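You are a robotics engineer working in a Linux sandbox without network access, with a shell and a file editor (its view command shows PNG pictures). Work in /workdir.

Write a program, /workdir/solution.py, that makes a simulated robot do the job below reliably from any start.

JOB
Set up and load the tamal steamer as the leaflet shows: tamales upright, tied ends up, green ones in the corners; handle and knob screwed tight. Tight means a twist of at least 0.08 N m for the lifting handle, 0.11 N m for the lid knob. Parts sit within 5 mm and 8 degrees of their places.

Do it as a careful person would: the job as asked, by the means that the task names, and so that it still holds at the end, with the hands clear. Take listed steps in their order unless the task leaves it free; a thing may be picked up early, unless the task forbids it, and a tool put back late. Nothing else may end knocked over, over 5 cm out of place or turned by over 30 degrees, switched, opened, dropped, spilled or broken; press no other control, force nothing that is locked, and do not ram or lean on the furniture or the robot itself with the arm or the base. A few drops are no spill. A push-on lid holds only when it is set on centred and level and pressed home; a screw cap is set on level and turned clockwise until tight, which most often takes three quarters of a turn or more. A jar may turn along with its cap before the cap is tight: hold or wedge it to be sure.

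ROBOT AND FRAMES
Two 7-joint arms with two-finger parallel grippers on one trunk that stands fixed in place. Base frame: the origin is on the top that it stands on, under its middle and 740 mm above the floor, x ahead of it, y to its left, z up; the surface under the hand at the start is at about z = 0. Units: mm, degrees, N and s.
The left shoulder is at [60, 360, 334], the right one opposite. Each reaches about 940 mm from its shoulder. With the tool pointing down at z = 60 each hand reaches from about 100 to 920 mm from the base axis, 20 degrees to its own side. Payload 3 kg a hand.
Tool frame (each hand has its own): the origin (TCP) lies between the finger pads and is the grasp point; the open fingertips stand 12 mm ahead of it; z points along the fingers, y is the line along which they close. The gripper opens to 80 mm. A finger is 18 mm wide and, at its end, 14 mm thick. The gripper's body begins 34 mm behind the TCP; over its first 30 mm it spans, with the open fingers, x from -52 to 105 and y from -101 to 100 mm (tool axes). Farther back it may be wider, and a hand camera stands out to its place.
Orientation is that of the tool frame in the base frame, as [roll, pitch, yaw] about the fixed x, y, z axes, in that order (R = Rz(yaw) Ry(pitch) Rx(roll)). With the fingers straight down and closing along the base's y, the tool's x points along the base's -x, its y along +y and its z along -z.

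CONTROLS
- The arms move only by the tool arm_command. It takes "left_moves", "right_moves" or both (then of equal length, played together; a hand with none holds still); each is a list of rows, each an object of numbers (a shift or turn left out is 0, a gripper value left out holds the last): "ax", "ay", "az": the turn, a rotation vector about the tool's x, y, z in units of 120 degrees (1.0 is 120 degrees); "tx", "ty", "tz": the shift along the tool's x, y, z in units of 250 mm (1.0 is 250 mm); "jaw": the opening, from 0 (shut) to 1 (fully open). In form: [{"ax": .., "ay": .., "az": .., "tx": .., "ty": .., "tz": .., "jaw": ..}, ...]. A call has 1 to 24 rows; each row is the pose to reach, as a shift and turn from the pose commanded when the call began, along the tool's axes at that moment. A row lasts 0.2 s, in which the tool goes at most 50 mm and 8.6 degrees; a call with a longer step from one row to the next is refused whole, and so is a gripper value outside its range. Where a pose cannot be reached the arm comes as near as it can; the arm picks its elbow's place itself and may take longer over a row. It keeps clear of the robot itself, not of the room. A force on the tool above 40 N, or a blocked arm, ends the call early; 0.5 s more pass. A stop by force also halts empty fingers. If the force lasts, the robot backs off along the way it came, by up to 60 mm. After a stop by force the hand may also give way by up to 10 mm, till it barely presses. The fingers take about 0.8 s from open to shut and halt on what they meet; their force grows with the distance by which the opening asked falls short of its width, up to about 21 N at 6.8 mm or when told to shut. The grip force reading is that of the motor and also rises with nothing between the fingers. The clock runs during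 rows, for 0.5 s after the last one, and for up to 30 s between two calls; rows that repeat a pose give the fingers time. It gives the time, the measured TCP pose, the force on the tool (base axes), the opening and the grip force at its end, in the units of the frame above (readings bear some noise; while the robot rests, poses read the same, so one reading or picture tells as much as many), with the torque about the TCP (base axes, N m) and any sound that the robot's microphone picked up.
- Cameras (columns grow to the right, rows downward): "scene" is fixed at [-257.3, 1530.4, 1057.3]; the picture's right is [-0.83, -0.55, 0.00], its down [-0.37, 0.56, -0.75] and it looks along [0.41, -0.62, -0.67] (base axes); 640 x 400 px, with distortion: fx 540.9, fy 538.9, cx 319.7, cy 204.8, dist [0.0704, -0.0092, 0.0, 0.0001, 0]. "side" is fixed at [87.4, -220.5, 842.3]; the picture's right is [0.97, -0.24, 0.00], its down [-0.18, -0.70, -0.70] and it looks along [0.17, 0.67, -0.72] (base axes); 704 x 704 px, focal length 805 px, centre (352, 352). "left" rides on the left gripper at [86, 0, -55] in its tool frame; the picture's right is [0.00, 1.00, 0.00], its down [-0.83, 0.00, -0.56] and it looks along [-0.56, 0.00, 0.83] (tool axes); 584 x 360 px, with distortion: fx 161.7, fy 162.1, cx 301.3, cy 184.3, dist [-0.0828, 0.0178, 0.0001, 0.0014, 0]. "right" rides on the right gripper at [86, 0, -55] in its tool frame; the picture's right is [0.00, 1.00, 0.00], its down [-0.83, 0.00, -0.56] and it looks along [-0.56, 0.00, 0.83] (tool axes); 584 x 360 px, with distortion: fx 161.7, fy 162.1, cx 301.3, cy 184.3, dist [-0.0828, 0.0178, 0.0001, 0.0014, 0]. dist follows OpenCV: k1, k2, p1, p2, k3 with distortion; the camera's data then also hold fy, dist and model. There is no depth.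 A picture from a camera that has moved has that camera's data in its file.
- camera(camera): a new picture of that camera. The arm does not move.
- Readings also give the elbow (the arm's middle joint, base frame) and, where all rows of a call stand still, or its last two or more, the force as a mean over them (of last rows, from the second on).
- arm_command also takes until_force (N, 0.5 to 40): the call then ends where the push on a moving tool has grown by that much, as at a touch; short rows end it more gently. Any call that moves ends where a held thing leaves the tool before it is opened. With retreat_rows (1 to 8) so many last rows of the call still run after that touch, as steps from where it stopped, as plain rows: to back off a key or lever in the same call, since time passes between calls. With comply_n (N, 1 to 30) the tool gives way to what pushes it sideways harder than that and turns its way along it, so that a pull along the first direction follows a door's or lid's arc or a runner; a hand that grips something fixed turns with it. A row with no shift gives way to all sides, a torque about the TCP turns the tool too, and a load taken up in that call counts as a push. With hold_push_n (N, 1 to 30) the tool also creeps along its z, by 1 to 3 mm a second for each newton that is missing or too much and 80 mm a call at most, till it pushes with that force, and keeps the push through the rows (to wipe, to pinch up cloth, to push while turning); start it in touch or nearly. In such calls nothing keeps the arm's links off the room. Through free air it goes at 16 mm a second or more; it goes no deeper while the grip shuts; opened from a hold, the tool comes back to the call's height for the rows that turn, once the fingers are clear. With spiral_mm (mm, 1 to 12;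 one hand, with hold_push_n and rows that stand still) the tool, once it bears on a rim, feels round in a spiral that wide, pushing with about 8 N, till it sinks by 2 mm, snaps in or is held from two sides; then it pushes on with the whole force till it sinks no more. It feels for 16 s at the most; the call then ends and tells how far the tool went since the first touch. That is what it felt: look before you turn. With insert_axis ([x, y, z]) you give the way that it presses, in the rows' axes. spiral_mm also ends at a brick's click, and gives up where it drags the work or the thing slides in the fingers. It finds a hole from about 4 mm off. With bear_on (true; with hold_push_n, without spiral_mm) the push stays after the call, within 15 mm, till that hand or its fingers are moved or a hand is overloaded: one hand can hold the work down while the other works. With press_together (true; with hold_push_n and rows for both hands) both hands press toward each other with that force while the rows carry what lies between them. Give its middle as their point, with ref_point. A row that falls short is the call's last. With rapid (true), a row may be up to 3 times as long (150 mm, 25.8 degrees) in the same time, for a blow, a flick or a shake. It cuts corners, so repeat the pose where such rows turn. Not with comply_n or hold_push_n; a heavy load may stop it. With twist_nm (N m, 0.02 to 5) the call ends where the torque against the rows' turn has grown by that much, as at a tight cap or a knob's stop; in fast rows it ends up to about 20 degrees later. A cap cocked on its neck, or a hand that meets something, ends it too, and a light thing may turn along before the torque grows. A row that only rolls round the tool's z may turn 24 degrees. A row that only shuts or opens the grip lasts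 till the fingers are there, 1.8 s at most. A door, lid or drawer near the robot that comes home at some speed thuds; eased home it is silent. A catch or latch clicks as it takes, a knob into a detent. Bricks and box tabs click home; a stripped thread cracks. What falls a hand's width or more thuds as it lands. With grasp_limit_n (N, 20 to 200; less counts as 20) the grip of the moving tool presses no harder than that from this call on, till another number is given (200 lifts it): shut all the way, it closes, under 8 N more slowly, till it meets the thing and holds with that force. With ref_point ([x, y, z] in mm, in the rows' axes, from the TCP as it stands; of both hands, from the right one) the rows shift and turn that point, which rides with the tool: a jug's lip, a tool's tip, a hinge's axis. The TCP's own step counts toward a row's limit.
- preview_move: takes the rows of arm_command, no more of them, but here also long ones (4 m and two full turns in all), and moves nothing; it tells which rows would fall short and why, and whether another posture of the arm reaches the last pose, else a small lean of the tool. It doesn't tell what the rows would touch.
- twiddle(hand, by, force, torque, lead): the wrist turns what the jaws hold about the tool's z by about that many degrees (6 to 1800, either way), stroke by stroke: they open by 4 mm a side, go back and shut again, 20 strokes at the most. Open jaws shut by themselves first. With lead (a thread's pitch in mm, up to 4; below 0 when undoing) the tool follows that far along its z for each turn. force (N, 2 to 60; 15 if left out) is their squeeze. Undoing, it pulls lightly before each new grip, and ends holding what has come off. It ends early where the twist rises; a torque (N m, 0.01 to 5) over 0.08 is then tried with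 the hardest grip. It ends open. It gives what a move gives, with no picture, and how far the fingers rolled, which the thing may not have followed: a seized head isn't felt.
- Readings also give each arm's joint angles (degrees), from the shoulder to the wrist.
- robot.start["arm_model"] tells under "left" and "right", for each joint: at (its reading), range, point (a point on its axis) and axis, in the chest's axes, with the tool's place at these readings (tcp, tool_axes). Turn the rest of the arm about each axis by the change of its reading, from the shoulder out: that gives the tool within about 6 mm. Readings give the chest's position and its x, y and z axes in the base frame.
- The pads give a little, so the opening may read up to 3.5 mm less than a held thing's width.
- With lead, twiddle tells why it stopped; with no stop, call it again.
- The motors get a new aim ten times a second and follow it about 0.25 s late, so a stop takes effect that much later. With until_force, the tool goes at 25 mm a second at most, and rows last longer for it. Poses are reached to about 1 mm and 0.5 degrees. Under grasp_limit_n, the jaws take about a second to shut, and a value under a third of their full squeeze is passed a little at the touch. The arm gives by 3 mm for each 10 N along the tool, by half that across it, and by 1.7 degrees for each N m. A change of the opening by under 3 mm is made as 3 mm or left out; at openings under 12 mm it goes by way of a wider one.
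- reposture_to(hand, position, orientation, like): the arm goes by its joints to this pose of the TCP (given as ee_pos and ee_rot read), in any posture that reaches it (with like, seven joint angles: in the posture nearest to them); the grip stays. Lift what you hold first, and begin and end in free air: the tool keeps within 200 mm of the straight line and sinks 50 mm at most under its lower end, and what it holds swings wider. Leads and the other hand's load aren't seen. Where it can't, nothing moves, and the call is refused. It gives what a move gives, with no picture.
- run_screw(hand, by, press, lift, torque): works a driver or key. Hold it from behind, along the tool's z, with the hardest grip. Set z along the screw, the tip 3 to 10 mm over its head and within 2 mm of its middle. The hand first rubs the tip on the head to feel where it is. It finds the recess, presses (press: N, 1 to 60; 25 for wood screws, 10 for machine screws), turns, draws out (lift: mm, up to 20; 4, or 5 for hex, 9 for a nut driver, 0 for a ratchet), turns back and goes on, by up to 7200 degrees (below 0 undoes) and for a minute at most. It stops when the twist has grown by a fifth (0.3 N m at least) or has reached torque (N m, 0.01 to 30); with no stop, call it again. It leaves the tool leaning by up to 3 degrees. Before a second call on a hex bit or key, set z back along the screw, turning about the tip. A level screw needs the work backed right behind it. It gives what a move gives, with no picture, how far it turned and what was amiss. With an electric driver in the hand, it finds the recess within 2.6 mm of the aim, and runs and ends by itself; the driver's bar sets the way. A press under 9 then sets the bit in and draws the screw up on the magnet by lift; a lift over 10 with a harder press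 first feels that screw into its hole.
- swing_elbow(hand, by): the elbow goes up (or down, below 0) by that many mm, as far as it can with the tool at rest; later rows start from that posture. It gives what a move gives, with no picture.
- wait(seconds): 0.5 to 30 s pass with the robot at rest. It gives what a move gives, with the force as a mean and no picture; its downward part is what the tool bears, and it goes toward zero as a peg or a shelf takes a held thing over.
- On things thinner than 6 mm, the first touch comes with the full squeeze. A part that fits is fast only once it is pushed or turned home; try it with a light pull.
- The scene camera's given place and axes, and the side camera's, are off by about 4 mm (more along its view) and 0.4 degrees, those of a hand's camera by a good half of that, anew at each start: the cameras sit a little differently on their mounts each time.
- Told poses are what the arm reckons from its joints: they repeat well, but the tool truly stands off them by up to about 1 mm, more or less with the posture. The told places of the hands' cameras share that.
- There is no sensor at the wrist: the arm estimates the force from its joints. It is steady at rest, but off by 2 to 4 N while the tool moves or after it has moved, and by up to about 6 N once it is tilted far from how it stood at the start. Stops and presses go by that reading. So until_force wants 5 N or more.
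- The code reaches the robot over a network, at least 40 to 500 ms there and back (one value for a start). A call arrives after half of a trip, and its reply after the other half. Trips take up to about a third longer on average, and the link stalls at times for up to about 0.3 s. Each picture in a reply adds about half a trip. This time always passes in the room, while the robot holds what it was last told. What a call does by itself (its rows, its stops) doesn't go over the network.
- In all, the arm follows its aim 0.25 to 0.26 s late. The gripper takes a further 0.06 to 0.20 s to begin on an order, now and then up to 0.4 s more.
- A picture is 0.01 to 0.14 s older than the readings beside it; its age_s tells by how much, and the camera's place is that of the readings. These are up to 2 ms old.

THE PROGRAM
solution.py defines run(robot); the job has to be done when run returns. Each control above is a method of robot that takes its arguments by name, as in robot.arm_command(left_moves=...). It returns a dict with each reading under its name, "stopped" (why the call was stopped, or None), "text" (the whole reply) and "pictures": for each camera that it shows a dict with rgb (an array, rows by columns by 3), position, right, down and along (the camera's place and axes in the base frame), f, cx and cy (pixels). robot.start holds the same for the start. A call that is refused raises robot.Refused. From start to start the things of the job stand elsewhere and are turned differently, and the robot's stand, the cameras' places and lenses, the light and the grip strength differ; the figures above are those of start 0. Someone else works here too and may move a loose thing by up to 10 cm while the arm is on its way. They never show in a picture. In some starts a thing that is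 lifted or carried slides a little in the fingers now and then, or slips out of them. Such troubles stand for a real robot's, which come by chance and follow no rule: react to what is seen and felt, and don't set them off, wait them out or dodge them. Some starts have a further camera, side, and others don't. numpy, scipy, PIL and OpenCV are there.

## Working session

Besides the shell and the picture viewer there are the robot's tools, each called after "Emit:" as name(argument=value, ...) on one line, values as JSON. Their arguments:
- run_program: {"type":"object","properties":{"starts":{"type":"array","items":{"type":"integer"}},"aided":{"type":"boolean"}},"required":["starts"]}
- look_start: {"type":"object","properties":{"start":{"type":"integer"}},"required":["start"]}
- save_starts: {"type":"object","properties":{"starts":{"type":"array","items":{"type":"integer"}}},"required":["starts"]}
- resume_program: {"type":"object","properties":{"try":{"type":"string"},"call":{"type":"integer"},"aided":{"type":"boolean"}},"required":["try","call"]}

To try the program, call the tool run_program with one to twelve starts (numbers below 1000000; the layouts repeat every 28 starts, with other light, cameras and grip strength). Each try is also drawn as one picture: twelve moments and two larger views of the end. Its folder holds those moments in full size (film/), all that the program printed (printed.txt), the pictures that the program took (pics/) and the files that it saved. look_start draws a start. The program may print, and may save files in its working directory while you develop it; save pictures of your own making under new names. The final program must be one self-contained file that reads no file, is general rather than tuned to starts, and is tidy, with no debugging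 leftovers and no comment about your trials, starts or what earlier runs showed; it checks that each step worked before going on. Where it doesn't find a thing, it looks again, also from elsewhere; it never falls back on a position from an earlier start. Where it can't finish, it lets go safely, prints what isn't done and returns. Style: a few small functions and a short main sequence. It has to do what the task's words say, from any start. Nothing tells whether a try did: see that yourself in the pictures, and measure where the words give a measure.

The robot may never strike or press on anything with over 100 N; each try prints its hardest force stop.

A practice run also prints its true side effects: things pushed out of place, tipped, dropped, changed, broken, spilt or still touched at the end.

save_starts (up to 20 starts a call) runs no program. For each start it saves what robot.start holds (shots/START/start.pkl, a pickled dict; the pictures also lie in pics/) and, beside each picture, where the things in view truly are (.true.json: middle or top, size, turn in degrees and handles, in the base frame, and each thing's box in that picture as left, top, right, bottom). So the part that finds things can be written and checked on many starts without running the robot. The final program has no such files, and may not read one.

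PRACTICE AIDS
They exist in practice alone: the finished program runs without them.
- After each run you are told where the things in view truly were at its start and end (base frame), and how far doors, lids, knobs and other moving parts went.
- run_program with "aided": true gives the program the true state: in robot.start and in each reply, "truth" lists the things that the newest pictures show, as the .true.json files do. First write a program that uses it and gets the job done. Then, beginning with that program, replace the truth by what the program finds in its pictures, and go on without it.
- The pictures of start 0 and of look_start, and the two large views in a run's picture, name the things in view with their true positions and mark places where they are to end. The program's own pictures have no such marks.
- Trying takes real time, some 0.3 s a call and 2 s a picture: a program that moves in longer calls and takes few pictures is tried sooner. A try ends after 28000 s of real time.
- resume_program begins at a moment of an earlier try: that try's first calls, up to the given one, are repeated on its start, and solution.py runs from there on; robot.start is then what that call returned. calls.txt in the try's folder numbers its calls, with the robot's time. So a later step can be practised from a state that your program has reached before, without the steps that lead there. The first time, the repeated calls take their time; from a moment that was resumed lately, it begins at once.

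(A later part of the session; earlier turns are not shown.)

```bash
cd /workdir; sed -n 1,420p src/job.py
```

```text
# Finding, fetching and fitting

VANTAGES = [((330, 800, 400), -90), ((480, 260, 360), 0), ((290, 680, 340), 0), ((330, 280, 380), 0), ((430, 560, 400), 0),
            ((420, 880, 400), 0), ((580, 100, 330), -90), ((360, 380, 340), -90)]
CORNERS = [(190, 700), (200, 920), (450, 930), (560, 680), (330, 300)]
SQUARE_WAYS = [(0, 30), (0, 35), (0, 40), (0, 45), (0, 25), (0, 10), (0, 0), (180, 0), (180, 15), (180, 30), (180, 45)]
ALL_WAYS = SQUARE_WAYS + [(flip + skew, lean) for skew in (15, -15, 30, -30) for flip in (0, 180) for lean in (30, 15, 0, 45)]
AROUND = sorted(product((0, -2, 2, -4, 4, -6, 6), (0, -1.5, 1.5)), key=lambda shift: np.hypot(shift[0] / 2, shift[1]))


def relief(site, others=()):
    """The heights of what is known to stand on the table, a little widened, on a grid of millimetres."""
    things = [(ROOM, np.zeros(3)), (POT_ROOM, site.pot), (LEAFLET, site.leaflet), (STAND, site.stand), (LID_SOLIDS, site.lid),
              (SOCKET, site.socket), (BOARD_ROOM, site.board), *others,
              *[([divider(silver).body], pose) for (silver, _), pose in site.dividers.items()]]
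    solids = [placed(solid, pose) for model, pose in things if pose is not None for solid in model]
    heights = np.zeros((1800, 1800), np.float32)
    for solid in sorted(solids, key=lambda solid: solid[:, 2].max()):
        cv2.fillConvexPoly(heights, cv2.convexHull(np.int32(solid[:, :2].round()) + 500), float(solid[:, 2].max()))
    return cv2.dilate(heights, np.ones((7, 7)))


def buried(heights, points):
    x, y = np.clip(np.int32(points[:, :2]) + 500, 0, 1799).T
    return points[:, 2] < heights[y, x]


def has_room(heights, pos, attitude, opening, fold=320):
    """Whether the hand can stand there, within reach, clear of the arm itself and of what is on the table."""
    axes, finger = tool_axes(*attitude), FINGER_CORE + [0, opening / 2, 0]
    if not fold < np.linalg.norm(pos - 213 * axes[:, 2] - SHOULDER) < 770 or abs(attitude[0] - bearing(pos) + 45) > 150:
        return False
    return not any(buried(heights, pos + part @ axes.T).any() for part in (finger, finger * [1, -1, 1], HAND[::13], HAND))


def seek(arm, finder, level, first):
    for camera, yaw in VANTAGES[first:] + VANTAGES[:first]:
        pose = finder(arm.look_down(camera + np.random.uniform(-12, 12, 3), yaw), at(camera, level), 330)
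        if pose is not None:
            return pose
    raise Trouble("it is nowhere to be seen")


def close_in(arm, finder, pose, hover, jaw=80, above=210):
    """Looks from the hovering pose, or from beside it, until the thing stays where it was last seen."""
    asides = [(0, 0, 0), (0, -25, 15), (-20, 20, 35)]
    for _ in range(6):
        pos, *attitude = hover(pose)
        arm.travel(pos + asides[0], *attitude, jaw=jaw, above=above)
        found = finder(arm.look(), pose, 110)
        note("close", found)
        if found is None:
            asides.pop(0)
        elif apart(found, pose) < 5:
            return found
        else:
            pose = found
        if not asides:
            break
    raise Trouble("it was lost from sight")


def take(arm, pos, width, yaw, lean=0.0, room=20):
    arm.jaws(width + room)
    arm.travel(pos + 22 * UP, yaw, lean)
    arm.reach_round(pos)
    if not max(0.45 * width, width - 3.5) < arm.jaws(0) < width + 3.5:
        raise Trouble("the grip missed")
    arm.hold()
    arm.strength = arm.read("grip_force")


def seat(arm, pos, yaw, clear, slack, shifts=((0, 0),), lean=0.0, step=3):
    """Lowers what is held from `clear` above pos; where it catches, it tries again a little aside."""
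    for along, across in shifts:
        aim = pos + along * heading(yaw) + across * heading(yaw + 90)
        arm.travel(aim + clear * UP, yaw, lean)
        arm.lower(aim, step, force=6)
        if arm.goal[2] < pos[2] + slack:
            return
        arm.rise(pos[2] + clear)
    raise Trouble("it does not go into its place")


def inspect(arm, site):
    """Looks down on the pot, each try from another side, and notes where it stands now."""
    view = arm.look_down(at(site.pot, 270 if site.lid is None else 330) + 15 * heading(90 + 100 * site.tries), 90)
    pot = find_pot(view, site.pot, 110) if site.lid is None else None
    note("pot", pot)
    site.pot = site.pot if pot is None else pot
    return view


def twist_felt(arm, **options):
    """The mean torque about the tool while it turns clockwise by small steps."""
    readings = []
    for _ in range(6):
        arm.send([{"az": 2 / 120}, {"az": 4 / 120}], **options)
        readings.append(arm.read("torque")[2])
    return np.mean(readings)


def stroke(arm, centre, yaw, width, feel):
    """Grips, turns clockwise under a light press and lets go. With feel, it gives the torque that stopped the turn."""
    arm.travel(centre, yaw, jaw=width + 10, above=centre[2])
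    if abs(arm.jaws(0) - width) > 3.5:
        raise Trouble("the grip missed")
    stopped = arm.send([{"az": 15 * k / 120} for k in range(1, 16)], hold_push_n=12, twist_nm=0.25 if feel else 0.4)
    torque = twist_felt(arm, hold_push_n=12) if feel and stopped else 0.0
    arm.send([{"tz": -3.5 / 250}])
    arm.release()
    torque -= twist_felt(arm) if feel and stopped else 0.0
    arm.adopt(yaw - 140)
    note("stroke", stopped, torque, arm.goal, arm.yaw)
    arm.move(centre, yaw, 0, 0)
    return torque


def thread_on(arm, stud, width):
    """Feels the stud's top with the rim of what is held, lowers the bore over it and gives the first turn."""
    yaw = bearing(stud) + 90
    arm.travel(stud + 5.5 * heading(yaw + 90) + 14 * UP, yaw)
    arm.lower(at(arm.goal, stud[2]), step=2, force=6)
    top = at(stud, arm.goal[2])
    arm.rise(top[2] + 6)
    seat(arm, top - 11 * UP, yaw, 17, 7.8, AROUND, step=2)
    stroke(arm, arm.goal, yaw, width, False)


def recover(arm):
    """Puts what is still held back where it was taken from, lets go and rises."""
    if arm.taken_at:
        pos, yaw, lean, *_ = arm.taken_at
        with suppress(Trouble):
            arm.travel(pos + 60 * UP, yaw, lean, above=235)
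            seat(arm, pos + UP, yaw, 30, 10, AROUND[:5], lean)
        if arm.taken_at and arm.goal[2] > pos[2] + 11:
            arm.lower(at(arm.goal, pos[2]))
    arm.release()
    arm.rise(235)


# Things that fell

def vacant(site, stray, poses):
    """Which of these poses lie neither on the leaflet, nor where a divider is known to stand, nor in a pot too narrow."""
    upright = abs(np.cos(np.radians(poses[:, 5]))) < 0.35
    taken = [upright & (np.linalg.norm(poses[:, :3] - pose[:3], axis=1) < 25) for pose in site.dividers.values()]
    if site.leaflet is not None:
        taken.append((poses[:, 0] > site.leaflet[0] - 15 + 0.6 * poses[:, 2]) & (poses[:, 1] > site.leaflet[1]))
    taken.append((apart(poses.T, site.pot) < 70) & (poses[:, 2] < 85) & (stray is STRAY_LID))
    return ~np.any(taken, 0)


def look_round(arm, site, stray, near):
    """Takes pictures from all round a place. Gives how well the thing shows in them, and its pose."""
    heights, views, yaws = relief(site), [], (0, -90) if near[0] < 470 and near[1] < 850 else (-90, -150)
    for offset in [*circle(110, 270, 7), 240 * UP]:
        cameras = [(at(near, 0) + offset + 35 * heading(yaw), yaw) for yaw in yaws]
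        usable = [(camera, yaw) for camera, yaw in cameras if has_room(heights, overhead(camera, yaw)[0], (yaw, OVERHEAD), 80)]
        with suppress(Trouble):
            views += [arm.look_down(camera, yaw, above=170) for camera, yaw in usable[:1]]
    pose, score = find_stray(views, stray, near, site.pot, partial(vacant, site, stray)) if views else (near, 0)
    note("stray", pose, score, len(views))
    return score / stray.enough, pose


def locate(arm, site, stray, places):
    """Searches one place after another until the thing shows well, or else settles for a fair likeness."""
    sightings = []
    for near in places:
        score, pose = look_round(arm, site, stray, near)
        if score > 0.6 and apart(pose, near) > 60:
            score, pose = look_round(arm, site, stray, pose)
        if score > 1:
            return pose
        sightings += [(score, pose)] * int(score > 0.75)
    if not sightings:
        raise Trouble("it is nowhere to be seen")
    return max(sightings, key=lambda sighting: sighting[0])[1]


def ways_to_pick(heights, stray, pose):
    """Poses and openings in which the fingers close about squarely on a thing that lies anyhow, the plainest first."""
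    attitudes = np.array(list(product(bearing(pose) + np.arange(-189, 100, 6), (-20, -10, 0, 15, 30, 45), range(-45, 46, 9))))
    axes, body, options = tool_axes(*attitudes.T), placed(stray.body, pose), []
    for point, across, width, slack in stray.grips:
        way = turn("ZYX", pose[3:])[:, across] @ axes
        askew = abs(np.degrees(np.arccos(np.minimum(abs(way[:, 1]), 1))) - 90 * stray.turned)
        costs = 60 * askew / slack + slack + abs(attitudes[:, 1:]).sum(1) / 2 + abs(point[0]) / 3 + 200 * stray.turned * way[:, 2]
        for k, depth, room in product(np.flatnonzero(askew < slack), (0, 7, 11), (22, 12)):
            pos = placed(np.array(point), pose) - (depth - width / 2 * abs(way[k, 2]) * (not stray.turned)) * axes[k, :, 2]
            options.append((costs[k] + 2 * depth - room, k, pos, width + room))
    for _, k, pos, opening in sorted(options, key=lambda option: option[0]):
        x, y, z = abs(((body - pos) @ axes[k] - [0, 0, 14]).clip(None, [500, 500, 0])).T
        touched = (x < 12) & (y > opening / 2 - 2) & (z > 0) | (x < 120) & (y < 105) & (z > 40)
        if not touched.any() and all(has_room(heights, pos - back * axes[k, :, 2], attitudes[k], opening) for back in (0, 20, 45)):
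            yield pos, attitudes[k], opening


def ways_out(heights, stray, pose):
    """The points to press on, and the least obstructed shifts, first those after which it can be picked up."""
    body = placed(stray.body, pose)
    shifts = [length * heading(pose[3] + angle) for length in (50, 85) for angle in range(0, 360, 30)]
    shifts.sort(key=lambda shift: sum(buried(heights, body + share * shift + 8 * UP).mean() for share in (0.3, 0.6, 1)))
    points = [placed(np.array(point), pose) + 13 * UP for point, *_ in sorted(stray.grips, key=lambda grip: np.linalg.norm(grip[0]))]
    return points, sorted(shifts[:8], key=lambda shift: not any(ways_to_pick(heights, stray, pose + np.r_[shift, 0, 0, 0])))


def way_to_drag(heights, pose, points, shifts):
    """Where and how the shut fingertips press on a thing, and the first of the shifts for which the hand has room."""
    attitudes = product(wrap(pose[3] + np.arange(0, 360, 15), bearing(pose) - 45), (0, 15, 30, 45), (0, 15, -15, 30, -30))
    presses = [(pos, attitude) for attitude in sorted(attitudes, key=lambda way: np.hypot(*way[1:])) for pos in points
               if has_room(heights, pos, attitude, 0)]
    for shift, (pos, attitude) in product(shifts, presses):
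        if all(has_room(heights, pos + share * shift, attitude, 0) for share in (1, 0.6, 0.3)):
            return pos, attitude, shift
    return None


def drag(arm, pos, attitude, shift, press=10):
    arm.travel(pos + 28 * UP, *attitude, jaw=0)
    arm.lower(pos - 15 * UP, step=3, force=6)
    rows = [arm.row(arm.pos + share * shift, arm.rot) for share in np.linspace(-0.1, 1, 24).clip(0)]
    arm.send(rows, hold_push_n=press, insert_axis=(-arm.rot[2]).tolist())
    arm.send([arm.row(arm.pos + 8 * UP, arm.rot)])
    arm.adopt()
    arm.rise(max(150, pos[2] + 60))


def way_to_lay(heights, stray, spot, held, axis, yaw):
    """The tool's pose in which the held points stand on the spot, or else lie there, a turned part with its head to the robot."""
    def unrest(attitude):
        axes = tool_axes(*attitude)
        slant, away = np.degrees(np.arccos(axes[2] @ axis)), axes[0] @ axis
        return round(slant - 100 if slant < stray.topple else abs(slant - 80) + 9 * away if stray.turned else np.ptp(held @ axes[2]))

    yaws = (-25, -55, 0, -180) if stray.turned else wrap(yaw + np.array([0, 30, -30]), -110, 180)
    for attitude in sorted(product(yaws, range(-51, 46, 3), [0] if stray.turned else range(-30, 31, 10)), key=unrest):
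        points = held @ tool_axes(*attitude).T
        pos = at(spot - points.mean(0), 2 - points[:, 2].min())
        if has_room(heights, pos + 4 * UP, attitude, 80):
            return pos, attitude
    raise Trouble("there is no room to lay it down")


def lay_aside(arm, heights, stray, pose, spot, pos, attitude, opening):
    """Picks a thing up that way and puts it on the spot."""
    axes, yaw = tool_axes(*attitude), attitude[0] - pose[3]
    place, posture = way_to_lay(heights, stray, spot, (placed(stray.body, pose) - pos) @ axes, turn("ZYX", pose[3:])[:, 2] @ axes, yaw)
    note("lay", place, np.array(posture))
    arm.travel(pos - 45 * axes[:, 2], *attitude, jaw=opening)
    arm.lower(pos + 2 * axes[:, 2], step=3, force=6)
    if arm.jaws(0, limit=30) > 1:
        arm.taken_at = (place, *posture)
        arm.move(at(arm.goal, pos[2] + 60), step=6)
        arm.travel(place + 30 * UP, *posture, above=290)
        arm.lower(place - 10 * UP, step=3, force=6)
    arm.release(22)
    arm.move(arm.goal - 30 * arm.rot[:, 2])
    arm.rise(150)


def bare_spot(arm, site):
    if site.spot is None:
        find_loose(arm, site, green)
    return site.spot + [55, 0, 0]


def retrieve(arm, site, stray, ready):
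    """Brings a thing that fell to the bare spot, as often as it takes for it to be ready. Gives its pose."""
    spot = bare_spot(arm, site)
    places = [place for place in (arm.let_go, (site.pot + site.stand) / 2, site.stand, site.pot, spot, *CORNERS) if place is not None]
    before = SHOULDER
    for _ in range(7):
        pose = locate(arm, site, stray, places)
        if placed(stray.body, pose)[:, 2].min() < 6 and ready(pose, apart(pose, spot) < 80):
            return pose
        others = [(thing.solids, other) for thing in (LID, KNOB) for other in find_all(arm.view, thing, at(pose, 0), 220)]
        heights = relief(site, [(solids, other) for solids, other in others if apart(other, pose) > 25 + 40 * (stray is STRAY_LID)])
        stuck = apart(pose, before) < 15 and apart(pose, spot) > 80
        way, before = None if stuck else next(ways_to_pick(heights, stray, pose), None), SHOULDER if stuck else pose
        note("pick", *(way or ()))
        way_out = None if way else way_to_drag(heights, pose, *ways_out(heights, stray, pose))
        if not way and not way_out:
            raise Trouble("the hand has no room where it lies")
        try:
            drag(arm, *way_out) if way is None else lay_aside(arm, heights, stray, pose, spot, *way)
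        except Trouble as trouble:
            print(f"Trouble with what fell: {trouble}.")
            recover(arm)
        places.insert(0, arm.goal if way is None or apart(arm.goal, spot) > 150 else spot)
    raise Trouble("it could not be picked up")


def find_upright(arm, site, finder, stray, vantage):
    """Where a turned part stands. After a failed try it may have fallen, and is then first stood up."""
    if site.tries in (2, 4) or site.tries == 1 and stray is not STRAY_LID:
        return at(retrieve(arm, site, stray, lambda pose, on_spot: tilt(pose) < (45 if on_spot else 2 * stray.topple - 6)), 0)
    return seek(arm, finder, 0, vantage)


def park(helper):
    helper.travel(np.array([420.0, -360.0, 380.0]), above=380)


def hand_over(arm, site, silver):
    """The right hand takes a fallen divider by its long edges and holds it upright, for the left to take by its top."""
    pose = retrieve(arm, site, divider(silver), lambda pose, on_spot: on_spot and pose[2] < 8 and abs(wrap(pose[3] - 85, 0, 180)) > 21)
    yaw = wrap(pose[3] + 180 * (silver != (abs(wrap(pose[5])) < 90)), 85)
    helper, meeting = site.helper, np.array([500.0, 100.0, 270.0])
    arm.travel(at(site.pot, 390), above=390)
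    try:
        helper.travel(at(pose, 30) - 40 * heading(yaw), yaw, jaw=74, above=270)
        helper.lower(at(helper.goal, 8), step=2, force=6)
        if abs(helper.jaws(0, limit=30) - 53) > 3 or helper.read("grip_force") < 10:
            helper.jaws(74)
            helper.rise(60)
            drag(helper, at(pose, 14), (yaw, 0, 0), 32 * bare_side(arm.view, pose))
            raise Trouble("the grip missed")
        helper.hold()
        helper.travel(meeting, above=270)
        helper.move(bank=90)
        arm.move(meeting + [76, 10, 120])
        take(arm, meeting + [76, 10, 32.5], 2.6, 0, room=12)
        helper.release(14)
        helper.move(meeting - [0, 80, 0])
    finally:
        if helper.taken_at:
            arm.jaws(30)
            arm.travel(at(site.pot, 390), above=390)
        recover(helper)
        park(helper)


# Rack, handle and dividers

def calibrate(arm, site):
    """Measures the table's colour and the camera's true place on the hand, with the rack's holes as a pattern."""
    rack = close_in(arm, rack_pose, seek(arm, rack_pose, RACK_TOP, 0), lambda pose: (at(pose, 105), -90))
    views = []
    for pose in [(at(rack, 105), -90), (at(rack, 105), 90), (at(rack, 105), 0), overhead(at(rack, 215), 0)]:
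        arm.travel(*pose, above=105)
        views.append(arm.look())
    sightings = [find_rack(view, rack, 30) for view in views]
    mount, miss = solve_mount(views, sightings) if all(sightings) else (None, np.inf)
    note("mount", mount, miss)
    if miss > 0.25:
        raise Trouble("the pictures of the rack do not agree")
    arm.mount, arm.table = mount, table_colour(views[-1])
    site.pot = seek(arm, find_pot, 0, 2)
    site.leaflet = find_leaflet(arm.look_down(at(site.pot, 330) - [0, 120, 0], 90), site.pot[:3] + [220, -150, 0], 160)
    note("leaflet", site.leaflet)
    site.stand = close_in(arm, find_stand, seek(arm, find_stand, 0, 0), lambda pose: overhead(at(pose, 250), 0))
    site.dividers = {key: upright(divider_slot(site, *key)) for key in product((True, False), (-1, 1))}


def place_rack(arm, site):
    rack = close_in(arm, rack_pose, seek(arm, rack_pose, RACK_TOP, 0), lambda pose: (at(pose, 100), 0), 40)
    take(arm, at(rack, 55), 5.2, 0)
    site.bare = rack
    seat(arm, at(site.pot, 66), 0, 100, 12, AROUND, step=5)
    arm.release(16)


def rack_seated(view, site):
    site.rack = rack_pose(view, at(site.pot, RACK_SEAT), 12)
    note("rack", site.rack)
    return site.rack is not None and apart(site.rack, site.pot) < 14


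def start_handle(arm, site):
    handle = find_upright(arm, site, find_handle, STRAY_HANDLE, 0)
    handle = close_in(arm, find_handle, handle, lambda pose: (at(pose, 115), bearing(pose) + 20), 50)
    site.socket = handle if site.socket is None else site.socket
    take(arm, at(handle, 68), 23.3, arm.yaw)
    thread_on(arm, at(site.rack, 120), 23.3)


def handle_started(view, site):
    """The handle's head hides the rack's hub and is much darker than the rack round it."""
    if not rack_seated(view, site):
        return False
    head, rack = (np.median(view.values(view.g, at(site.rack, z) + circle(radius, 0))) for radius, z in [(7, 118), (35, RACK_SEAT)])
    note("head", head / rack)
    return head < 0.45 * rack


def tighten_handle(arm, site):
    """The handle is tight when it drags the rack round although that is pressed onto the pot's floor."""
    centre, yaw = at(site.rack, 112), bearing(site.rack) + 90
    arm.travel(centre, yaw, jaw=40)
    for _ in range(8):
        stroke(arm, centre, yaw, 23.3, False)
        rack = rack_pose(arm.look(), site.rack, 12)
        note("rack", rack)
        if rack is not None:
            site.rack, turned = rack, abs(wrap(rack[3] - site.rack[3], 0, 180))
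            if turned > 25:
                site.home.add("handle")
                return


def centre_rack(arm, site):
    if apart(site.rack, site.pot) > 1.5:
        take(arm, at(site.rack, 112), 23.3, wrap(np.degrees(np.arctan2(*(site.pot - site.rack)[1::-1])) + 90, bearing(site.pot), 180))
        arm.move(at(site.pot, 113), step=2)
        arm.release()


def rack_centred(view, site):
    return handle_started(view, site) and apart(site.rack, site.pot) < 2.5


def take_divider(arm, site, silver, side):
    """Takes it by its top edge, from the stand or from where it fell. Gives how far from its middle it is held."""
    site.dividers.pop((silver, side), None)
    slot = divider_slot(site, silver, side)
    edge = find_top_edge(arm.look_down(at(slot, 218), slot[3]), slot, silver)
    note("plate", edge)
```

```bash
cd /workdir; sed -n 420,806p src/job.py
```

```text
    note("plate", edge)
    if edge is None:
        hand_over(arm, site, silver)
        arm.taken_at = (at(slot, 66) + 36 * heading(slot[3]), slot[3], 0)
        return 36
    gap = {station: apart(edge[:3] + station * heading(edge[3]), site.pot) for station in (36, 58, -58)}
    station = 36 if gap[36] > 140 else max(gap, key=gap.get)
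    take(arm, at(edge, 66) + station * heading(edge[3]), 2.6, edge[3], room=10)
    return station


def place_divider(arm, site, silver, side):
    station, place = take_divider(arm, site, silver, side), divider_place(site, silver, side)
    seat(arm, at(place, 84.5) + abs(station) * heading(place[3]), place[3] - 180 * (station < 0), 88, 12, AROUND, step=4)
    arm.release(7)
    site.dividers[silver, side] = upright(place)


def upright(edge):
    return np.r_[edge - [0, 0, 27, 0], 0, 90]


def divider_slot(site, silver, side):
    return np.r_[placed(np.array([0, 17 * side - 68 * silver, 60.0]), site.stand), site.stand[3]]


def divider_place(site, silver, side):
    yaw = site.pot[3] + 90 * silver
    return np.r_[at(site.pot, 78.4) + side * 23.5 * heading(yaw + 90), yaw]


def divider_seated(view, site, silver, side):
    """Both ends of its top edge show as a bright or red line against the pot's wall, where they belong."""
    feature, shares = view.g if silver else view.r - view.g, []
    for end in [(-70, -50), (50, 70)]:
        strip = view.values(feature, placed(box(end, (-6, 6), (0, 0), 1.01).reshape(13, -1, 3), divider_place(site, silver, side)))
        shares.append(np.mean(strip[4:9].max(0) - np.maximum(strip[0], strip[-1]) > 0.04))
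    note("ridge", np.array(shares))
    return min(shares) > 0.6


# Tamales

def tuft(pose):
    """The grasp point at the tied end, high enough for the fingertips to clear what the tamal lies on."""
    point = placed(np.array([41.0, 0, 0]), pose)
    return at(point, max(point[2] + 2, 17 + BOARD * (point[2] > 22)))


def way_to_grip(heights, pose, ways):
    """The tool's yaw and lean for a tamal's tuft: an upright one as it was put down, a lying one best from beyond."""
    ways = [(flip + angle, 30) for angle in (0, 90, 45, -45) for flip in (0, 180)] if stands(pose) else ways
    ways = [(wrap(pose[3] + angle, bearing(pose) - 45), lean) for angle, lean in ways]
    return next((way for way in ways if has_room(heights, tuft(pose), way, 38)), None)


def swing(arm, heights, pose, end, side):
    """One fingertip pushes an end of a lying tamal away from that side. Tells whether the hand had room for it."""
    yaws = bearing(pose) - 45 + np.arange(-140, 141, 5)
    for z, fold, gap, lean, yaw, finger in product((12, 17), (320, 304), (45, 35, 29), (30, 38, 45, 15, 0), yaws, (47, -47)):
        start, stop = (placed(np.array([along * end, across * side, z]), pose[:4]) - finger * heading(yaw + 90)
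                       for along, across in [(42, gap), (28, -18)])
        if all(has_room(level, pos, (yaw, lean), 80, fold) for level, pos in zip(heights, (start, stop))):
            arm.travel(start + 40 * UP, yaw, lean, jaw=80, above=pose[2] + 122)
            arm.lower(start)
            arm.move(stop, step=5, until_force=10)
            arm.move(arm.goal + 0.1 * (start - stop))
            arm.rise(pose[2] + 122)
            return True
    return False


def make_room(arm, site, pose, others, ways):
    """Swings or drags a tamal that can't be gripped as it lies to where it can, or else nearer to such a place."""
    before, after = relief(site, [(TAMAL_ROOM, pose), *others]), relief(site, others)

    def blocked(change):
        return buried(after, placed(box((-43, 43), (-8, 8), (-6, -6), 6), pose[:4] + change)).mean()

    def cost(change):
        result = pose + np.r_[change, 0, 0]
        repeats = sum(apart(result, other) < 15 and abs(wrap(result[3] - other[3])) < 15 for other in site.aimed)
        detour = 0 if way_to_grip(after, result, ways) else min((apart(change, goal) for goal in goals), default=0) + 15
        return detour + apart(change, (0, 0)) / 4 + 400 * (max(blocked(share * change) for share in (0.35, 0.7, 1)) - blocked(0)) + 60 * repeats

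    shifts = np.pad(box((-200, 200), (-200, 200), (0, 0), 20.1)[::2], [(0, 0), (0, 1)])
    goals = [shift for shift in shifts if blocked(shift) == 0 and way_to_grip(after, pose + np.r_[shift, 0, 0], ways)]
    shifts = [shift[:3] for shift in sorted((shift for shift in shifts if 25 < np.linalg.norm(shift) < 110), key=cost)]
    way = way_to_drag(after, pose, [placed(np.array([along, 0, 28]), pose) for along in (-8, -20, -32, 8)], shifts)
    moves = [(np.r_[20 * end * (heading(pose[3] - 38 * end * side) - heading(pose[3])), -38 * end * side],
              partial(swing, arm, (before, after), pose, end, side)) for end, side in product((1, -1), repeat=2)]
    moves += [(np.r_[way[2], 0], partial(drag, arm, *way, press=6))] if way else []
    for change, act in sorted(moves, key=lambda move: cost(move[0])):
        note("make room", change, cost(change))
        if blocked(change) < blocked(0) + 0.25 and act() is not False:
            return site.aimed.extend([pose, pose[:4] + change])
    raise Trouble("the hand has no room at the tamal")


def pinch(arm, pose, yaw, lean, width):
    """Takes a tamal by its tuft. A banana leaf bears only about half of the grip's force, so the jaws feel their way in from that width."""
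    arm.travel(tuft(pose) + 25 * UP, yaw, lean, jaw=38, above=max(140, pose[2] + 80))
    arm.reach_round(tuft(pose), slack=8)
    squeeze = max(2.15, 72 / arm.strength)
    opening = width - squeeze
    while opening > 9 and arm.jaws(opening, limit=20) < 27:
        force = arm.read("grip_force")
        note("pinch", opening, arm.read("gripper_width"), force)
        if force > 6:
            return arm.hold()
        arm.jaws(opening + 3.5)
        opening -= squeeze * max(0.3, 1 - force / (0.45 * arm.strength))
    raise Trouble("the grip missed")


def lay_in_lane(arm, site, yaw, height):
    """Lays the tamal in the fingers where the first one lay; yaw is the tool's, counted from the tamal's."""
    arm.travel(at(site.lane, 118), wrap(yaw + site.lane[3], -100), arm.lean, above=height)
    arm.lower(at(tuft(site.lane), 33), step=5, force=6)
    arm.release(20)
    arm.rise(140)


def stand_up(arm, site, colour):
    """Stands the tamal in the fingers on the bare spot."""
    arm.move(at(site.spot, 118), -90)
    arm.move(lean=-30)
    arm.move(lean=max(plumb_lean(arm.look(), colour), -56))
    note("plumb", arm.lean)
    arm.move(at(site.spot, 100))
    arm.lower(at(site.spot, 88), step=2, force=6)
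    arm.release(20)
    arm.rise(140)


def loose_tamales(view, near, half, colour, site):
    found = find_tamales(view, near, half, colour)
    return [pose for pose in found if apart(pose, site.pot) > 104 and not behind_pot(view, pose[:3], site.pot)] or None


def choose_spot(site, row):
    """A bare spot beyond the end of the row of tamales, where the hand keeps clear of the leaflet."""
    site.row, site.lane = np.median(row, 0), min(row, key=lambda pose: pose[1])
    site.spot = np.array([max(site.row[0] + 115, 525), site.lane[1] - 75, 0])
    if site.leaflet is not None:
        site.spot[1] = min(site.spot[1], site.leaflet[1] - 165)


def survey(arm, site, pose, colour):
    """A tamal's exact pose from two pictures, and the other tamales around it."""
    def hover(pose):
        x, y = pose[:2]
        return (np.array([np.clip(x + 40, 300, max(500, x + 20)), y, 140]), 0, 30) if x < 545 else (np.array([min(x, 640), y - 40, 140]), -90, 30)

    def nearest(view, near, half):
        return min(loose_tamales(view, near, half, colour, site) or [], key=partial(apart, near), default=None)

    pose, first = close_in(arm, nearest, pose, hover, above=140), arm.view
    arm.move(arm.goal - 70 * heading(arm.yaw + 90))
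    pose = refine_tamal([first, arm.look()], pose)
    note("survey", pose)
    others = [other for kind in (green, corn) for other in find_tamales(first, pose, 120, kind)]
    return pose, [(TAMAL_ROOM, other) for other in others if apart(other, pose) > 25]


def find_loose(arm, site, colour):
    """The loose tamales of that colour. Notes where the board lies now."""
    found = seek(arm, partial(loose_tamales, colour=colour, site=site), BOARD, 1)
    if site.spot is None:
        choose_spot(site, found)
    board = find_board(arm.view, site.row)
    site.board = site.board if board is None else board
    return found


def next_tamal(arm, site, colour):
    """The loose tamal nearest to the spot; one that was gone for in vain waits till later, unless it is in the way."""
    def rank(pose):
        return sum(apart(pose, other) < 40 for other in site.tried) // 2 * (apart(pose, site.spot) > 80), apart(pose, site.spot)

    pose = min(find_loose(arm, site, colour), key=rank)
    site.tried.append(pose)
    return pose


def take_upright_tamal(arm, site, colour):
    """Ends with a tamal of that colour hanging in the fingers. A lying one is first stood up, from a grip that suits this."""
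    pose = None
    for ways in [SQUARE_WAYS] * 2 + [ALL_WAYS] * 9:
        pose, others = survey(arm, site, next_tamal(arm, site, colour) if pose is None else pose, colour)
        way = way_to_grip(relief(site, others), pose, ways)
        note("way", way, len(others))
        if way is None:
            make_room(arm, site, pose, others, ways)
            continue
        pinch(arm, pose, *way, 16 if colour is corn else 26 if site.upset else 20)
        if stands(pose):
            return
        arm.move(at(arm.goal, 118), step=15)
        if arm.lean < 25 or abs(wrap(arm.yaw - pose[3])) > 10:
            lay_in_lane(arm, site, arm.yaw - pose[3], 118)
        else:
            stand_up(arm, site, colour)
        pose = arm.goal - [40, 0, 0]
    raise Trouble("no tamal could be stood up")


def fish_out(arm, site, colour):
    """Brings a tamal that fell onto the dividers or into a wrong cell back to the board."""
    loaded = [np.r_[placed(np.array([*cell, RACK_SEAT + 49]), site.pot), -90, -90, 0] for cell in site.cells]
    others = [(TAMAL_ROOM, pose) for pose in loaded]
    for _ in range(4):
        views = [arm.look_down(at(site.pot, 280) + offset, 90) for offset in circle(55, 0, 3)]
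        pose = find_misplaced(views, site.pot, loaded, colour)
        note("misplaced", pose)
        if pose is None:
            return
        way = way_to_grip(relief(site, others), pose, ALL_WAYS)
        note("way", way)
        if way:
            pinch(arm, pose, *way, 16 if colour is corn else 26)
            return lay_in_lane(arm, site, 0 if stands(pose) else arm.yaw - pose[3], 228)
        make_room(arm, site, pose, others, ALL_WAYS)


def load_tamal(arm, site, colour, cell, axis):
    """The hand turns while it is still low over the board, so that a tamal that slips there doesn't fall far."""
    if site.tries:
        fish_out(arm, site, colour)
    take_upright_tamal(arm, site, colour)
    place = placed(np.array([*cell, RACK_SEAT + 91.5]), site.pot)
    yaw = wrap(site.pot[3] + axis + 90 * (arm.read("gripper_width") < 18), bearing(place), 180)
    arm.move(at(arm.goal, 150), step=15)
    arm.move(np.array([385, site.pot[1] - 180, 150]), yaw)
    arm.travel(at(place, 228), yaw, 30, above=228)
    seat(arm, place, yaw, 112, 20, AROUND[:9], 30, step=5)
    arm.release(10)


def tamal_loaded(view, site, colour, cell, axis):
    top = placed(circle(6, RACK_SEAT + 96) + [*cell, 0], site.pot)
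    note("tuft", view.values(colour(view), top).mean())
    loaded = view.values(colour(view), top).mean() > 0.5 and not lying_on_pot(view, site.pot, colour)
    site.cells += [cell] * int(loaded)
    return loaded


# Lid and knob

def feel_lid(arm, lid):
    """The lid's place, with its height as the shut fingertips feel it on the stud."""
    arm.travel(at(lid, LID_SEAT + 105))
    arm.jaws(0)
    arm.lower(at(lid, LID_SEAT + 72), step=2, force=6)
    note("felt", arm.goal[2] - 80.3)
    return at(lid, arm.goal[2] - 80.3)


def take_lid(arm, lid):
    lid = close_in(arm, find_lid, lid, lambda pose: (pose[:3] + 125 * UP, 0), 60)
    take(arm, (feel_lid(arm, lid) if lid[2] > 0 else lid[:3]) + 71.5 * UP, 5.2, 0)


def offer_lid(arm, site, lid, shift):
    """The fit is close, so the pot and the held lid are measured from the same distance. Tells whether the lid went in."""
    site.pot = close_in(arm, find_pot, site.pot, lambda pose: (at(pose, 172), 0))
    take_lid(arm, lid)
    site.lid_rest = arm.taken_at
    arm.rise(210)
    pos, rot = arm.measured()
    middle = np.r_[pos + 71.5 * rot[:, 2], 0]
    offset = fit([arm.look()], dim, LID_SOLIDS, middle, reaches=(5, 3, 2))[0] - middle
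    aim = at(site.pot, 160) - 0.6 * offset[:3] + LID_TRIM + shift
    arm.travel(aim + 30 * UP)
    for height in (14, 12.5, 11.5):
        arm.move(aim + height * UP, 0, 0, 0, step=4)
        arm.adopt()
        note("over", offset[:2], arm.goal - aim)
    arm.lower(aim, step=2, force=6)
    note("offered", arm.goal - aim)
    return arm.goal[2] < aim[2] + 4


def place_lid(arm, site):
    """A lid that catches on the rim tips in the fingers, so it is levelled on the table before it is offered again."""
    if site.lid is not None:
        take_lid(arm, site.lid)
        arm.taken_at, site.lid = site.lid_rest, None
        recover(arm)
    lid = find_upright(arm, site, find_lid, STRAY_LID, 0)
    for k in range(7):
        if offer_lid(arm, site, lid, np.sqrt(0.4 * k) * heading(137 * k + 60 * site.tries)):
            arm.release(16)
            site.lid = at(site.pot, LID_SEAT)
            if abs(feel_lid(arm, site.lid)[2] - LID_SEAT) < 2.7:
                site.home.add("lid")
            return
        lid = at(site.lid_rest[0], 0)
        recover(arm)
    raise Trouble("it does not go into its place")


def lid_seated(view, site):
    site.lid = find_lid(view, at(site.pot, LID_SEAT), 30)
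    note("lid", site.lid)
    return site.lid is not None and "lid" in site.home


def take_knob(arm, site, knob):
    """Takes it from above where there is room for that, and else with the wrist tipped away from the arm."""
    heights, ways = relief(site), [(bearing(knob) + angle, lean) for lean in (0, 25) for angle in (20, -10, 50, -40, 80, -70, -100)]
    way = next((way for way in ways if has_room(heights, at(knob, 24), way, 70)), ways[7])
    knob = close_in(arm, find_knob, knob, lambda pose: (at(pose, 80), *way), 70)
    take(arm, at(knob, 24), 32.5, *way)


def start_knob(arm, site):
    take_knob(arm, site, find_upright(arm, site, find_knob, STRAY_KNOB, 2))
    if arm.lean > 10:
        seat(arm, at(site.bare, 24), bearing(site.bare) + 20, 25, 12, lean=arm.lean)
        arm.release(16)
        take_knob(arm, site, at(site.bare, 0))
    thread_on(arm, at(site.lid, 182), 32.5)


def knob_started(view, site):
    site.lid = fit([view], dim, LID_SOLIDS, site.lid)[0]
    site.knob = next(iter(find_all(view, FITTED_KNOB, at(site.lid, LID_SEAT + 59), 20)), None)
    note("knob", site.knob)
    return site.knob is not None and apart(site.knob, site.lid) < 5


def tighten_knob(arm, site):
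    centre, yaw = at(site.knob, 173.5), bearing(site.knob) + 90
    arm.travel(centre, yaw, jaw=50)
    if any(stroke(arm, centre, yaw, 32.5, True) > 0.16 for _ in range(8)):
        site.home.add("knob")


# The sequence

def step(name, act, check, **details):
    return name, partial(act, **details), partial(check, **details)


STEPS = [step("finding the pot", calibrate, lambda view, site: True),
         step("the rack", place_rack, rack_seated),
         step("the lifting handle", start_handle, handle_started),
         step("tightening the handle", tighten_handle, lambda view, site: handle_started(view, site) and "handle" in site.home),
         step("centring the rack", centre_rack, rack_centred),
         *[step(f"a {name} divider", place_divider, divider_seated, silver=name == "silver", side=side)
           for name in ("silver", "red") for side in (-1, 1)],
         *[step("a green tamal", load_tamal, tamal_loaded, colour=green, cell=(x, y), axis=0) for y in (45.5, -45.5) for x in (-45.5, 45.5)],
         *[step("a corn tamal", load_tamal, tamal_loaded, colour=corn, cell=48 * heading(axis)[:2], axis=axis) for axis in (180, 90, -90, 0)],
         step("the lid", place_lid, lid_seated),
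         step("the knob", start_knob, knob_started),
         step("tightening the knob", tighten_knob, lambda view, site: knob_started(view, site) and "knob" in site.home)]


def attempt(arm, site, name, act, check):
    """Does a step and looks whether it worked, up to eight times."""
    for site.tries in range(8):
        try:
            try:
                act(arm, site)
            except Exception as trouble:
                print(f"Trouble with {name}: {trouble}.")
                note(traceback.format_exc()[-110:] * (not isinstance(trouble, Trouble)))
                site.upset = True
                recover(arm)
            if site.dividers is not None and check(inspect(arm, site), site):
                return True
        except Exception as trouble:
            print(f"Trouble after {name}: {trouble}.")
    return False


def run(robot):
    arm = Arm(robot, "left")
    site = SimpleNamespace(helper=Arm(robot, "right"), pot=None, leaflet=None, socket=None, stand=None, spot=None, lid=None,
                           board=None, dividers=None, upset=False, cells=[], tried=[], aimed=[], home=set())
    park(site.helper)
    for number, details in enumerate(STEPS):
        if not attempt(arm, site, *details):
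            print("Not done:", ", ".join(name for name, *_ in STEPS[number:]))
            return
    print("The steamer is set up and loaded.")
```

```bash
cd /workdir; cat src/dev.py exp/base.py exp/e28.py exp/e27.py; cat dv.sh
```

```text
# ---- development hook ----
import pickle, traceback
_LOG = []
_T = open("trace.txt", "w")
_ARM = []


def note(*items):
    def f(x):
        if isinstance(x, (np.ndarray, float, np.floating)):
            return str(np.round(x, 2).tolist())
        return str(x)[:110]
    print("   #", *map(f, items), file=_T, flush=True)


_look, _send, _attempt, _run = Arm.look, Arm.send, attempt, run


def _dev_look(self):
    r = self.robot.camera(camera=self.side)
    c = r["pictures"][self.side]
    ok, jpg = cv2.imencode(".png", np.asarray(c["rgb"]))
    _LOG.append(dict(tag=traceback.extract_stack()[-2].name, step=_ARM[-1] if _ARM else "", pic={k: v for k, v in c.items() if k != "rgb"}, png=jpg, truth=r.get("truth"),
                     pos=self.read("ee_pos"), rot=self.read("ee_rot"), width=self.read("gripper_width"), mount=self.mount, table=self.table))
    print("   look", len(_LOG) - 1, file=_T, flush=True)
    self.view = View(c, self.measured(), self.read("gripper_width"), self.mount, self.table)
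    return self.view


def _dev_send(self, rows, **options):
    try:
        return _send(self, rows, **options)
    finally:
        r = self.reply
        extra = [l[:110] for l in r["text"].split("\n") if l.strip() and not l.startswith(("left", "right", "chest", "clock", "stops so far"))]
        names = "<".join([f.name for f in traceback.extract_stack()[-2:-7:-1] if f.name not in ("move", "attempt", "run", "rise")][:2])
        j = lambda v: ",".join(map(str, v))
        print(f"{r['clock']:.0f} {self.side[0]} {names} n{len(rows)}", j(self.read("ee_pos")), f"y{wrap(self.read('ee_rot')[2]+180):.0f} l{-self.read('ee_rot')[1]:.0f}", "F", j(self.read("force")), "T", self.read("torque")[2],
              "w", self.read("gripper_width"), self.read("grip_force"), "q", j([round(q) for q in self.read("joint angles")]), *extra, file=_T, flush=True)


def attempt(arm, site, name, act, check):
    _ARM.append(name)
    print("==", name, {k: getattr(v, "__name__", v) for k, v in act.keywords.items()}, file=_T, flush=True)
    return _attempt(arm, site, name, act, check)


_print = print


def print(*a, **k):
    _print(*a, **k)
    if "file" not in k:
        _print("!!", *a, file=_T, flush=True)
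        pickle.dump(_LOG, open("log.pkl", "wb"))


def run(robot):
    try:
        _run(robot)
    finally:
        pickle.dump(_LOG, open("log.pkl", "wb"))


Arm.look, Arm.send = _dev_look, _dev_send
def new_site(robot):
    site = SimpleNamespace(helper=Arm(robot, "right"), pot=None, leaflet=None, socket=None, stand=None, spot=None, lid=None, board=None, dividers=None, upset=False, cells=[], tried=[], aimed=[], home=set())
    park(site.helper); return site
def drop_once(rng, rise=0.4, hi=0.9):
    plain, f, early = Arm.send, rng.uniform(0, hi), rng.uniform() < rise
    def send(self, rows, **o):
        if self.taken_at and len(rows) > 2 and (early or self.goal[2] > 200):
            Arm.send = plain
            k = len(rows) - 2 if early else int(f * len(rows))
            rows[k]["jaw"] = min(1, (self.read("gripper_width") + 12) / 80)
            plain(self, rows[:k + 2], **o); self.adopt(); self.taken_at = None; self.let_go = self.goal
            raise Trouble("let go on purpose")
        return plain(self, rows, **o)
    Arm.send = send
def seed(robot):
    return np.random.default_rng(int(abs(robot.start["pictures"]["scene"]["position"][0]) * 100))
_rank_next = next_tamal
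def next_tamal(arm, site, colour):
    if arm.let_go is None or not site.upset: return _rank_next(arm, site, colour)
    return min(find_loose(arm, site, colour), key=partial(apart, site.dropped))
def _run(robot):
    arm = Arm(robot, "left"); site = new_site(robot); rng = seed(robot)
    attempt(arm, site, *STEPS[0]); attempt(arm, site, *STEPS[1])
    for k in range(6):
        for t in range(3):
            try:
                take_upright_tamal(arm, site, green); break
            except Exception as e:
                print("Trouble", e, traceback.format_exc()[-200:] * (not isinstance(e, Trouble))); recover(arm)
        else:
            print("FAILED", k); return
        if k == 5: recover(arm); break
        try:
            a = rng.uniform(-100, -35); p = at(site.pot, 190) + rng.uniform(122, 150) * heading(a)
            arm.move(at(arm.goal, 190)); arm.move(np.array([385, site.pot[1] - 180, 190]), rng.choice([0, 60])); arm.move(p)
            arm.send([{"jaw": .45, "tx": rng.uniform(-.08, .08), "ty": rng.uniform(-.08, .08)}]); arm.adopt()
        except Trouble as e: print("Trouble", e)
        arm.taken_at = None; arm.let_go = site.dropped = arm.goal; site.upset = True; site.aimed = []
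        print("DROP", k, np.round(arm.goal)); arm.rise(235)
def drop_over_pot(rng):
    plain = Arm.send
    def send(self, rows, **o):
        if self.taken_at and len(rows) > 2 and self.goal[2] > 220 and self.lean > 20:
            Arm.send = plain
            k = int(rng.uniform(0.25, 0.95) * len(rows))
            rows[k]["jaw"] = min(1, (self.read("gripper_width") + 10) / 80)
            plain(self, rows[:k + 2], **o); self.adopt(); self.taken_at = None; self.let_go = self.goal
            raise Trouble("let go on purpose")
        return plain(self, rows, **o)
    Arm.send = send
    return plain
def _run(robot):
    arm = Arm(robot, "left"); site = new_site(robot); rng = seed(robot)
    for k, d in enumerate(STEPS[:17]):
        plain = drop_over_pot(rng) if k in (9, 11, 12, 13, 15, 16) else Arm.send
        ok = attempt(arm, site, *d)
        Arm.send = plain
        if not ok: print("FAILED", k); break
#!/bin/bash
f=$(ls -d /workdir/runs/$(printf %03d ${1%_*})_start${1#*_})/trace.txt
awk '/DROP|on purpose/{f=1} f' $f | grep -E "^!!|# (survey|way|make room|pinch|misplaced)| drag<|lower<drag|swing<make|lower<lay_in|limit at|left the tool" | sed 's/the commanded pose.*//; s/(left hand)//; s/the force on the tool changed by as much as was asked/touch/; s/stopped in row/@/; s/ T [-0-9.]*//; s/ q [-0-9,]*//; s/np.float64//; s/np.int64//; s/\([0-9]\)\.[0-9]*\([],)]\)/\1\2/g; s/ w [0-9.]* [0-9.]*//; s/^ *//' | cut -c1-110 | sed -n "${2:-1},${3:-70}p"
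```

Emit:
resume_program(try="077_start3", call=98)

```text
start 3: the program ran to its end; ended at 159 s after 1 calls; force stops 0; side effects: none; picture: runs/078_start3/film.png
truly, at the start (base frame, mm): tamal steamer pot middle [356.0, 555.0, 49.0], turned -88.0 degrees; steaming rack middle [220.0, 939.0, 25.0], turned -105.0 degrees; silver divider middle [340.0, 734.0, 33.0], turned 0.0 degrees; red divider middle [340.0, 802.0, 33.0], turned 0.0 degrees; silver divider middle [340.0, 700.0, 33.0], turned 0.0 degrees; red divider middle [340.0, 768.0, 33.0], turned 0.0 degrees; banana-leaf tamal middle [409.0, 369.0, 28.0], turned -95.0 degrees; banana-leaf tamal middle [407.0, 304.0, 28.0], turned -90.0 degrees; banana-leaf tamal middle [405.0, 231.0, 28.0], turned -93.0 degrees; banana-leaf tamal middle [403.0, 165.0, 28.0], turned -88.0 degrees; corn-husk tamal middle [274.0, 378.0, 28.0], turned -89.0 degrees; corn-husk tamal middle [272.0, 304.0, 28.0], turned -94.0 degrees; corn-husk tamal middle [270.0, 237.0, 28.0], turned -91.0 degrees; corn-husk tamal middle [268.0, 163.0, 28.0], turned -96.0 degrees; domed steamer lid middle [449.0, 933.0, 34.0], turned -95.0 degrees; lifting handle middle [195.0, 780.0, 39.0], turned -90.0 degrees
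truly, at the end (base frame, mm): tamal steamer pot middle [356.0, 555.0, 49.0], turned -88.0 degrees; steaming rack middle [355.0, 554.0, 29.0], turned -105.0 degrees; silver divider middle [340.0, 734.0, 33.0], turned 0.0 degrees; red divider middle [340.0, 802.0, 33.0], turned 0.0 degrees; silver divider middle [340.0, 700.0, 33.0], turned 0.0 degrees; red divider middle [340.0, 768.0, 33.0], turned 0.0 degrees; banana-leaf tamal middle [409.0, 369.0, 28.0], turned -95.0 degrees; banana-leaf tamal middle [407.0, 304.0, 28.0], turned -90.0 degrees; banana-leaf tamal middle [405.0, 231.0, 28.0], turned -93.0 degrees; banana-leaf tamal middle [403.0, 444.0, 49.0], turned -30.0 degrees; corn-husk tamal middle [274.0, 378.0, 28.0], turned -89.0 degrees; corn-husk tamal middle [272.0, 304.0, 28.0], turned -94.0 degrees; corn-husk tamal middle [270.0, 237.0, 28.0], turned -91.0 degrees; corn-husk tamal middle [268.0, 163.0, 28.0], turned -96.0 degrees; domed steamer lid middle [449.0, 933.0, 34.0], turned -95.0 degrees; lifting handle middle [195.0, 780.0, 39.0], turned -90.0 degrees
```

Emit:
resume_program(try="077_start3", call=105)

```text
start 3: the program ran to its end; ended at 167 s after 1 calls; force stops 0; side effects: ts leaf3 is still touched; picture: runs/079_start3/film.png
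truly, at the start (base frame, mm): tamal steamer pot middle [356.0, 555.0, 49.0], turned -88.0 degrees; steaming rack middle [220.0, 939.0, 25.0], turned -105.0 degrees; silver divider middle [340.0, 734.0, 33.0], turned 0.0 degrees; red divider middle [340.0, 802.0, 33.0], turned 0.0 degrees; silver divider middle [340.0, 700.0, 33.0], turned 0.0 degrees; red divider middle [340.0, 768.0, 33.0], turned 0.0 degrees; banana-leaf tamal middle [409.0, 369.0, 28.0], turned -95.0 degrees; banana-leaf tamal middle [407.0, 304.0, 28.0], turned -90.0 degrees; banana-leaf tamal middle [405.0, 231.0, 28.0], turned -93.0 degrees; banana-leaf tamal middle [403.0, 165.0, 28.0], turned -88.0 degrees; corn-husk tamal middle [274.0, 378.0, 28.0], turned -89.0 degrees; corn-husk tamal middle [272.0, 304.0, 28.0], turned -94.0 degrees; corn-husk tamal middle [270.0, 237.0, 28.0], turned -91.0 degrees; corn-husk tamal middle [268.0, 163.0, 28.0], turned -96.0 degrees; domed steamer lid middle [449.0, 933.0, 34.0], turned -95.0 degrees; lifting handle middle [195.0, 780.0, 39.0], turned -90.0 degrees
truly, at the end (base frame, mm): tamal steamer pot middle [356.0, 555.0, 49.0], turned -88.0 degrees; steaming rack middle [355.0, 554.0, 29.0], turned -105.0 degrees; silver divider middle [340.0, 734.0, 33.0], turned 0.0 degrees; red divider middle [340.0, 802.0, 33.0], turned 0.0 degrees; silver divider middle [340.0, 700.0, 33.0], turned 0.0 degrees; red divider middle [340.0, 768.0, 33.0], turned 0.0 degrees; banana-leaf tamal middle [409.0, 369.0, 28.0], turned -95.0 degrees; banana-leaf tamal middle [407.0, 304.0, 28.0], turned -90.0 degrees; banana-leaf tamal middle [405.0, 231.0, 28.0], turned -93.0 degrees; banana-leaf tamal middle [402.0, 444.0, 50.0], turned -31.0 degrees; corn-husk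 tamal middle [274.0, 378.0, 28.0], turned -89.0 degrees; corn-husk tamal middle [272.0, 304.0, 28.0], turned -94.0 degrees; corn-husk tamal middle [270.0, 237.0, 28.0], turned -91.0 degrees; corn-husk tamal middle [268.0, 163.0, 28.0], turned -96.0 degrees; domed steamer lid middle [449.0, 933.0, 34.0], turned -95.0 degrees; lifting handle middle [195.0, 780.0, 39.0], turned -90.0 degrees
```

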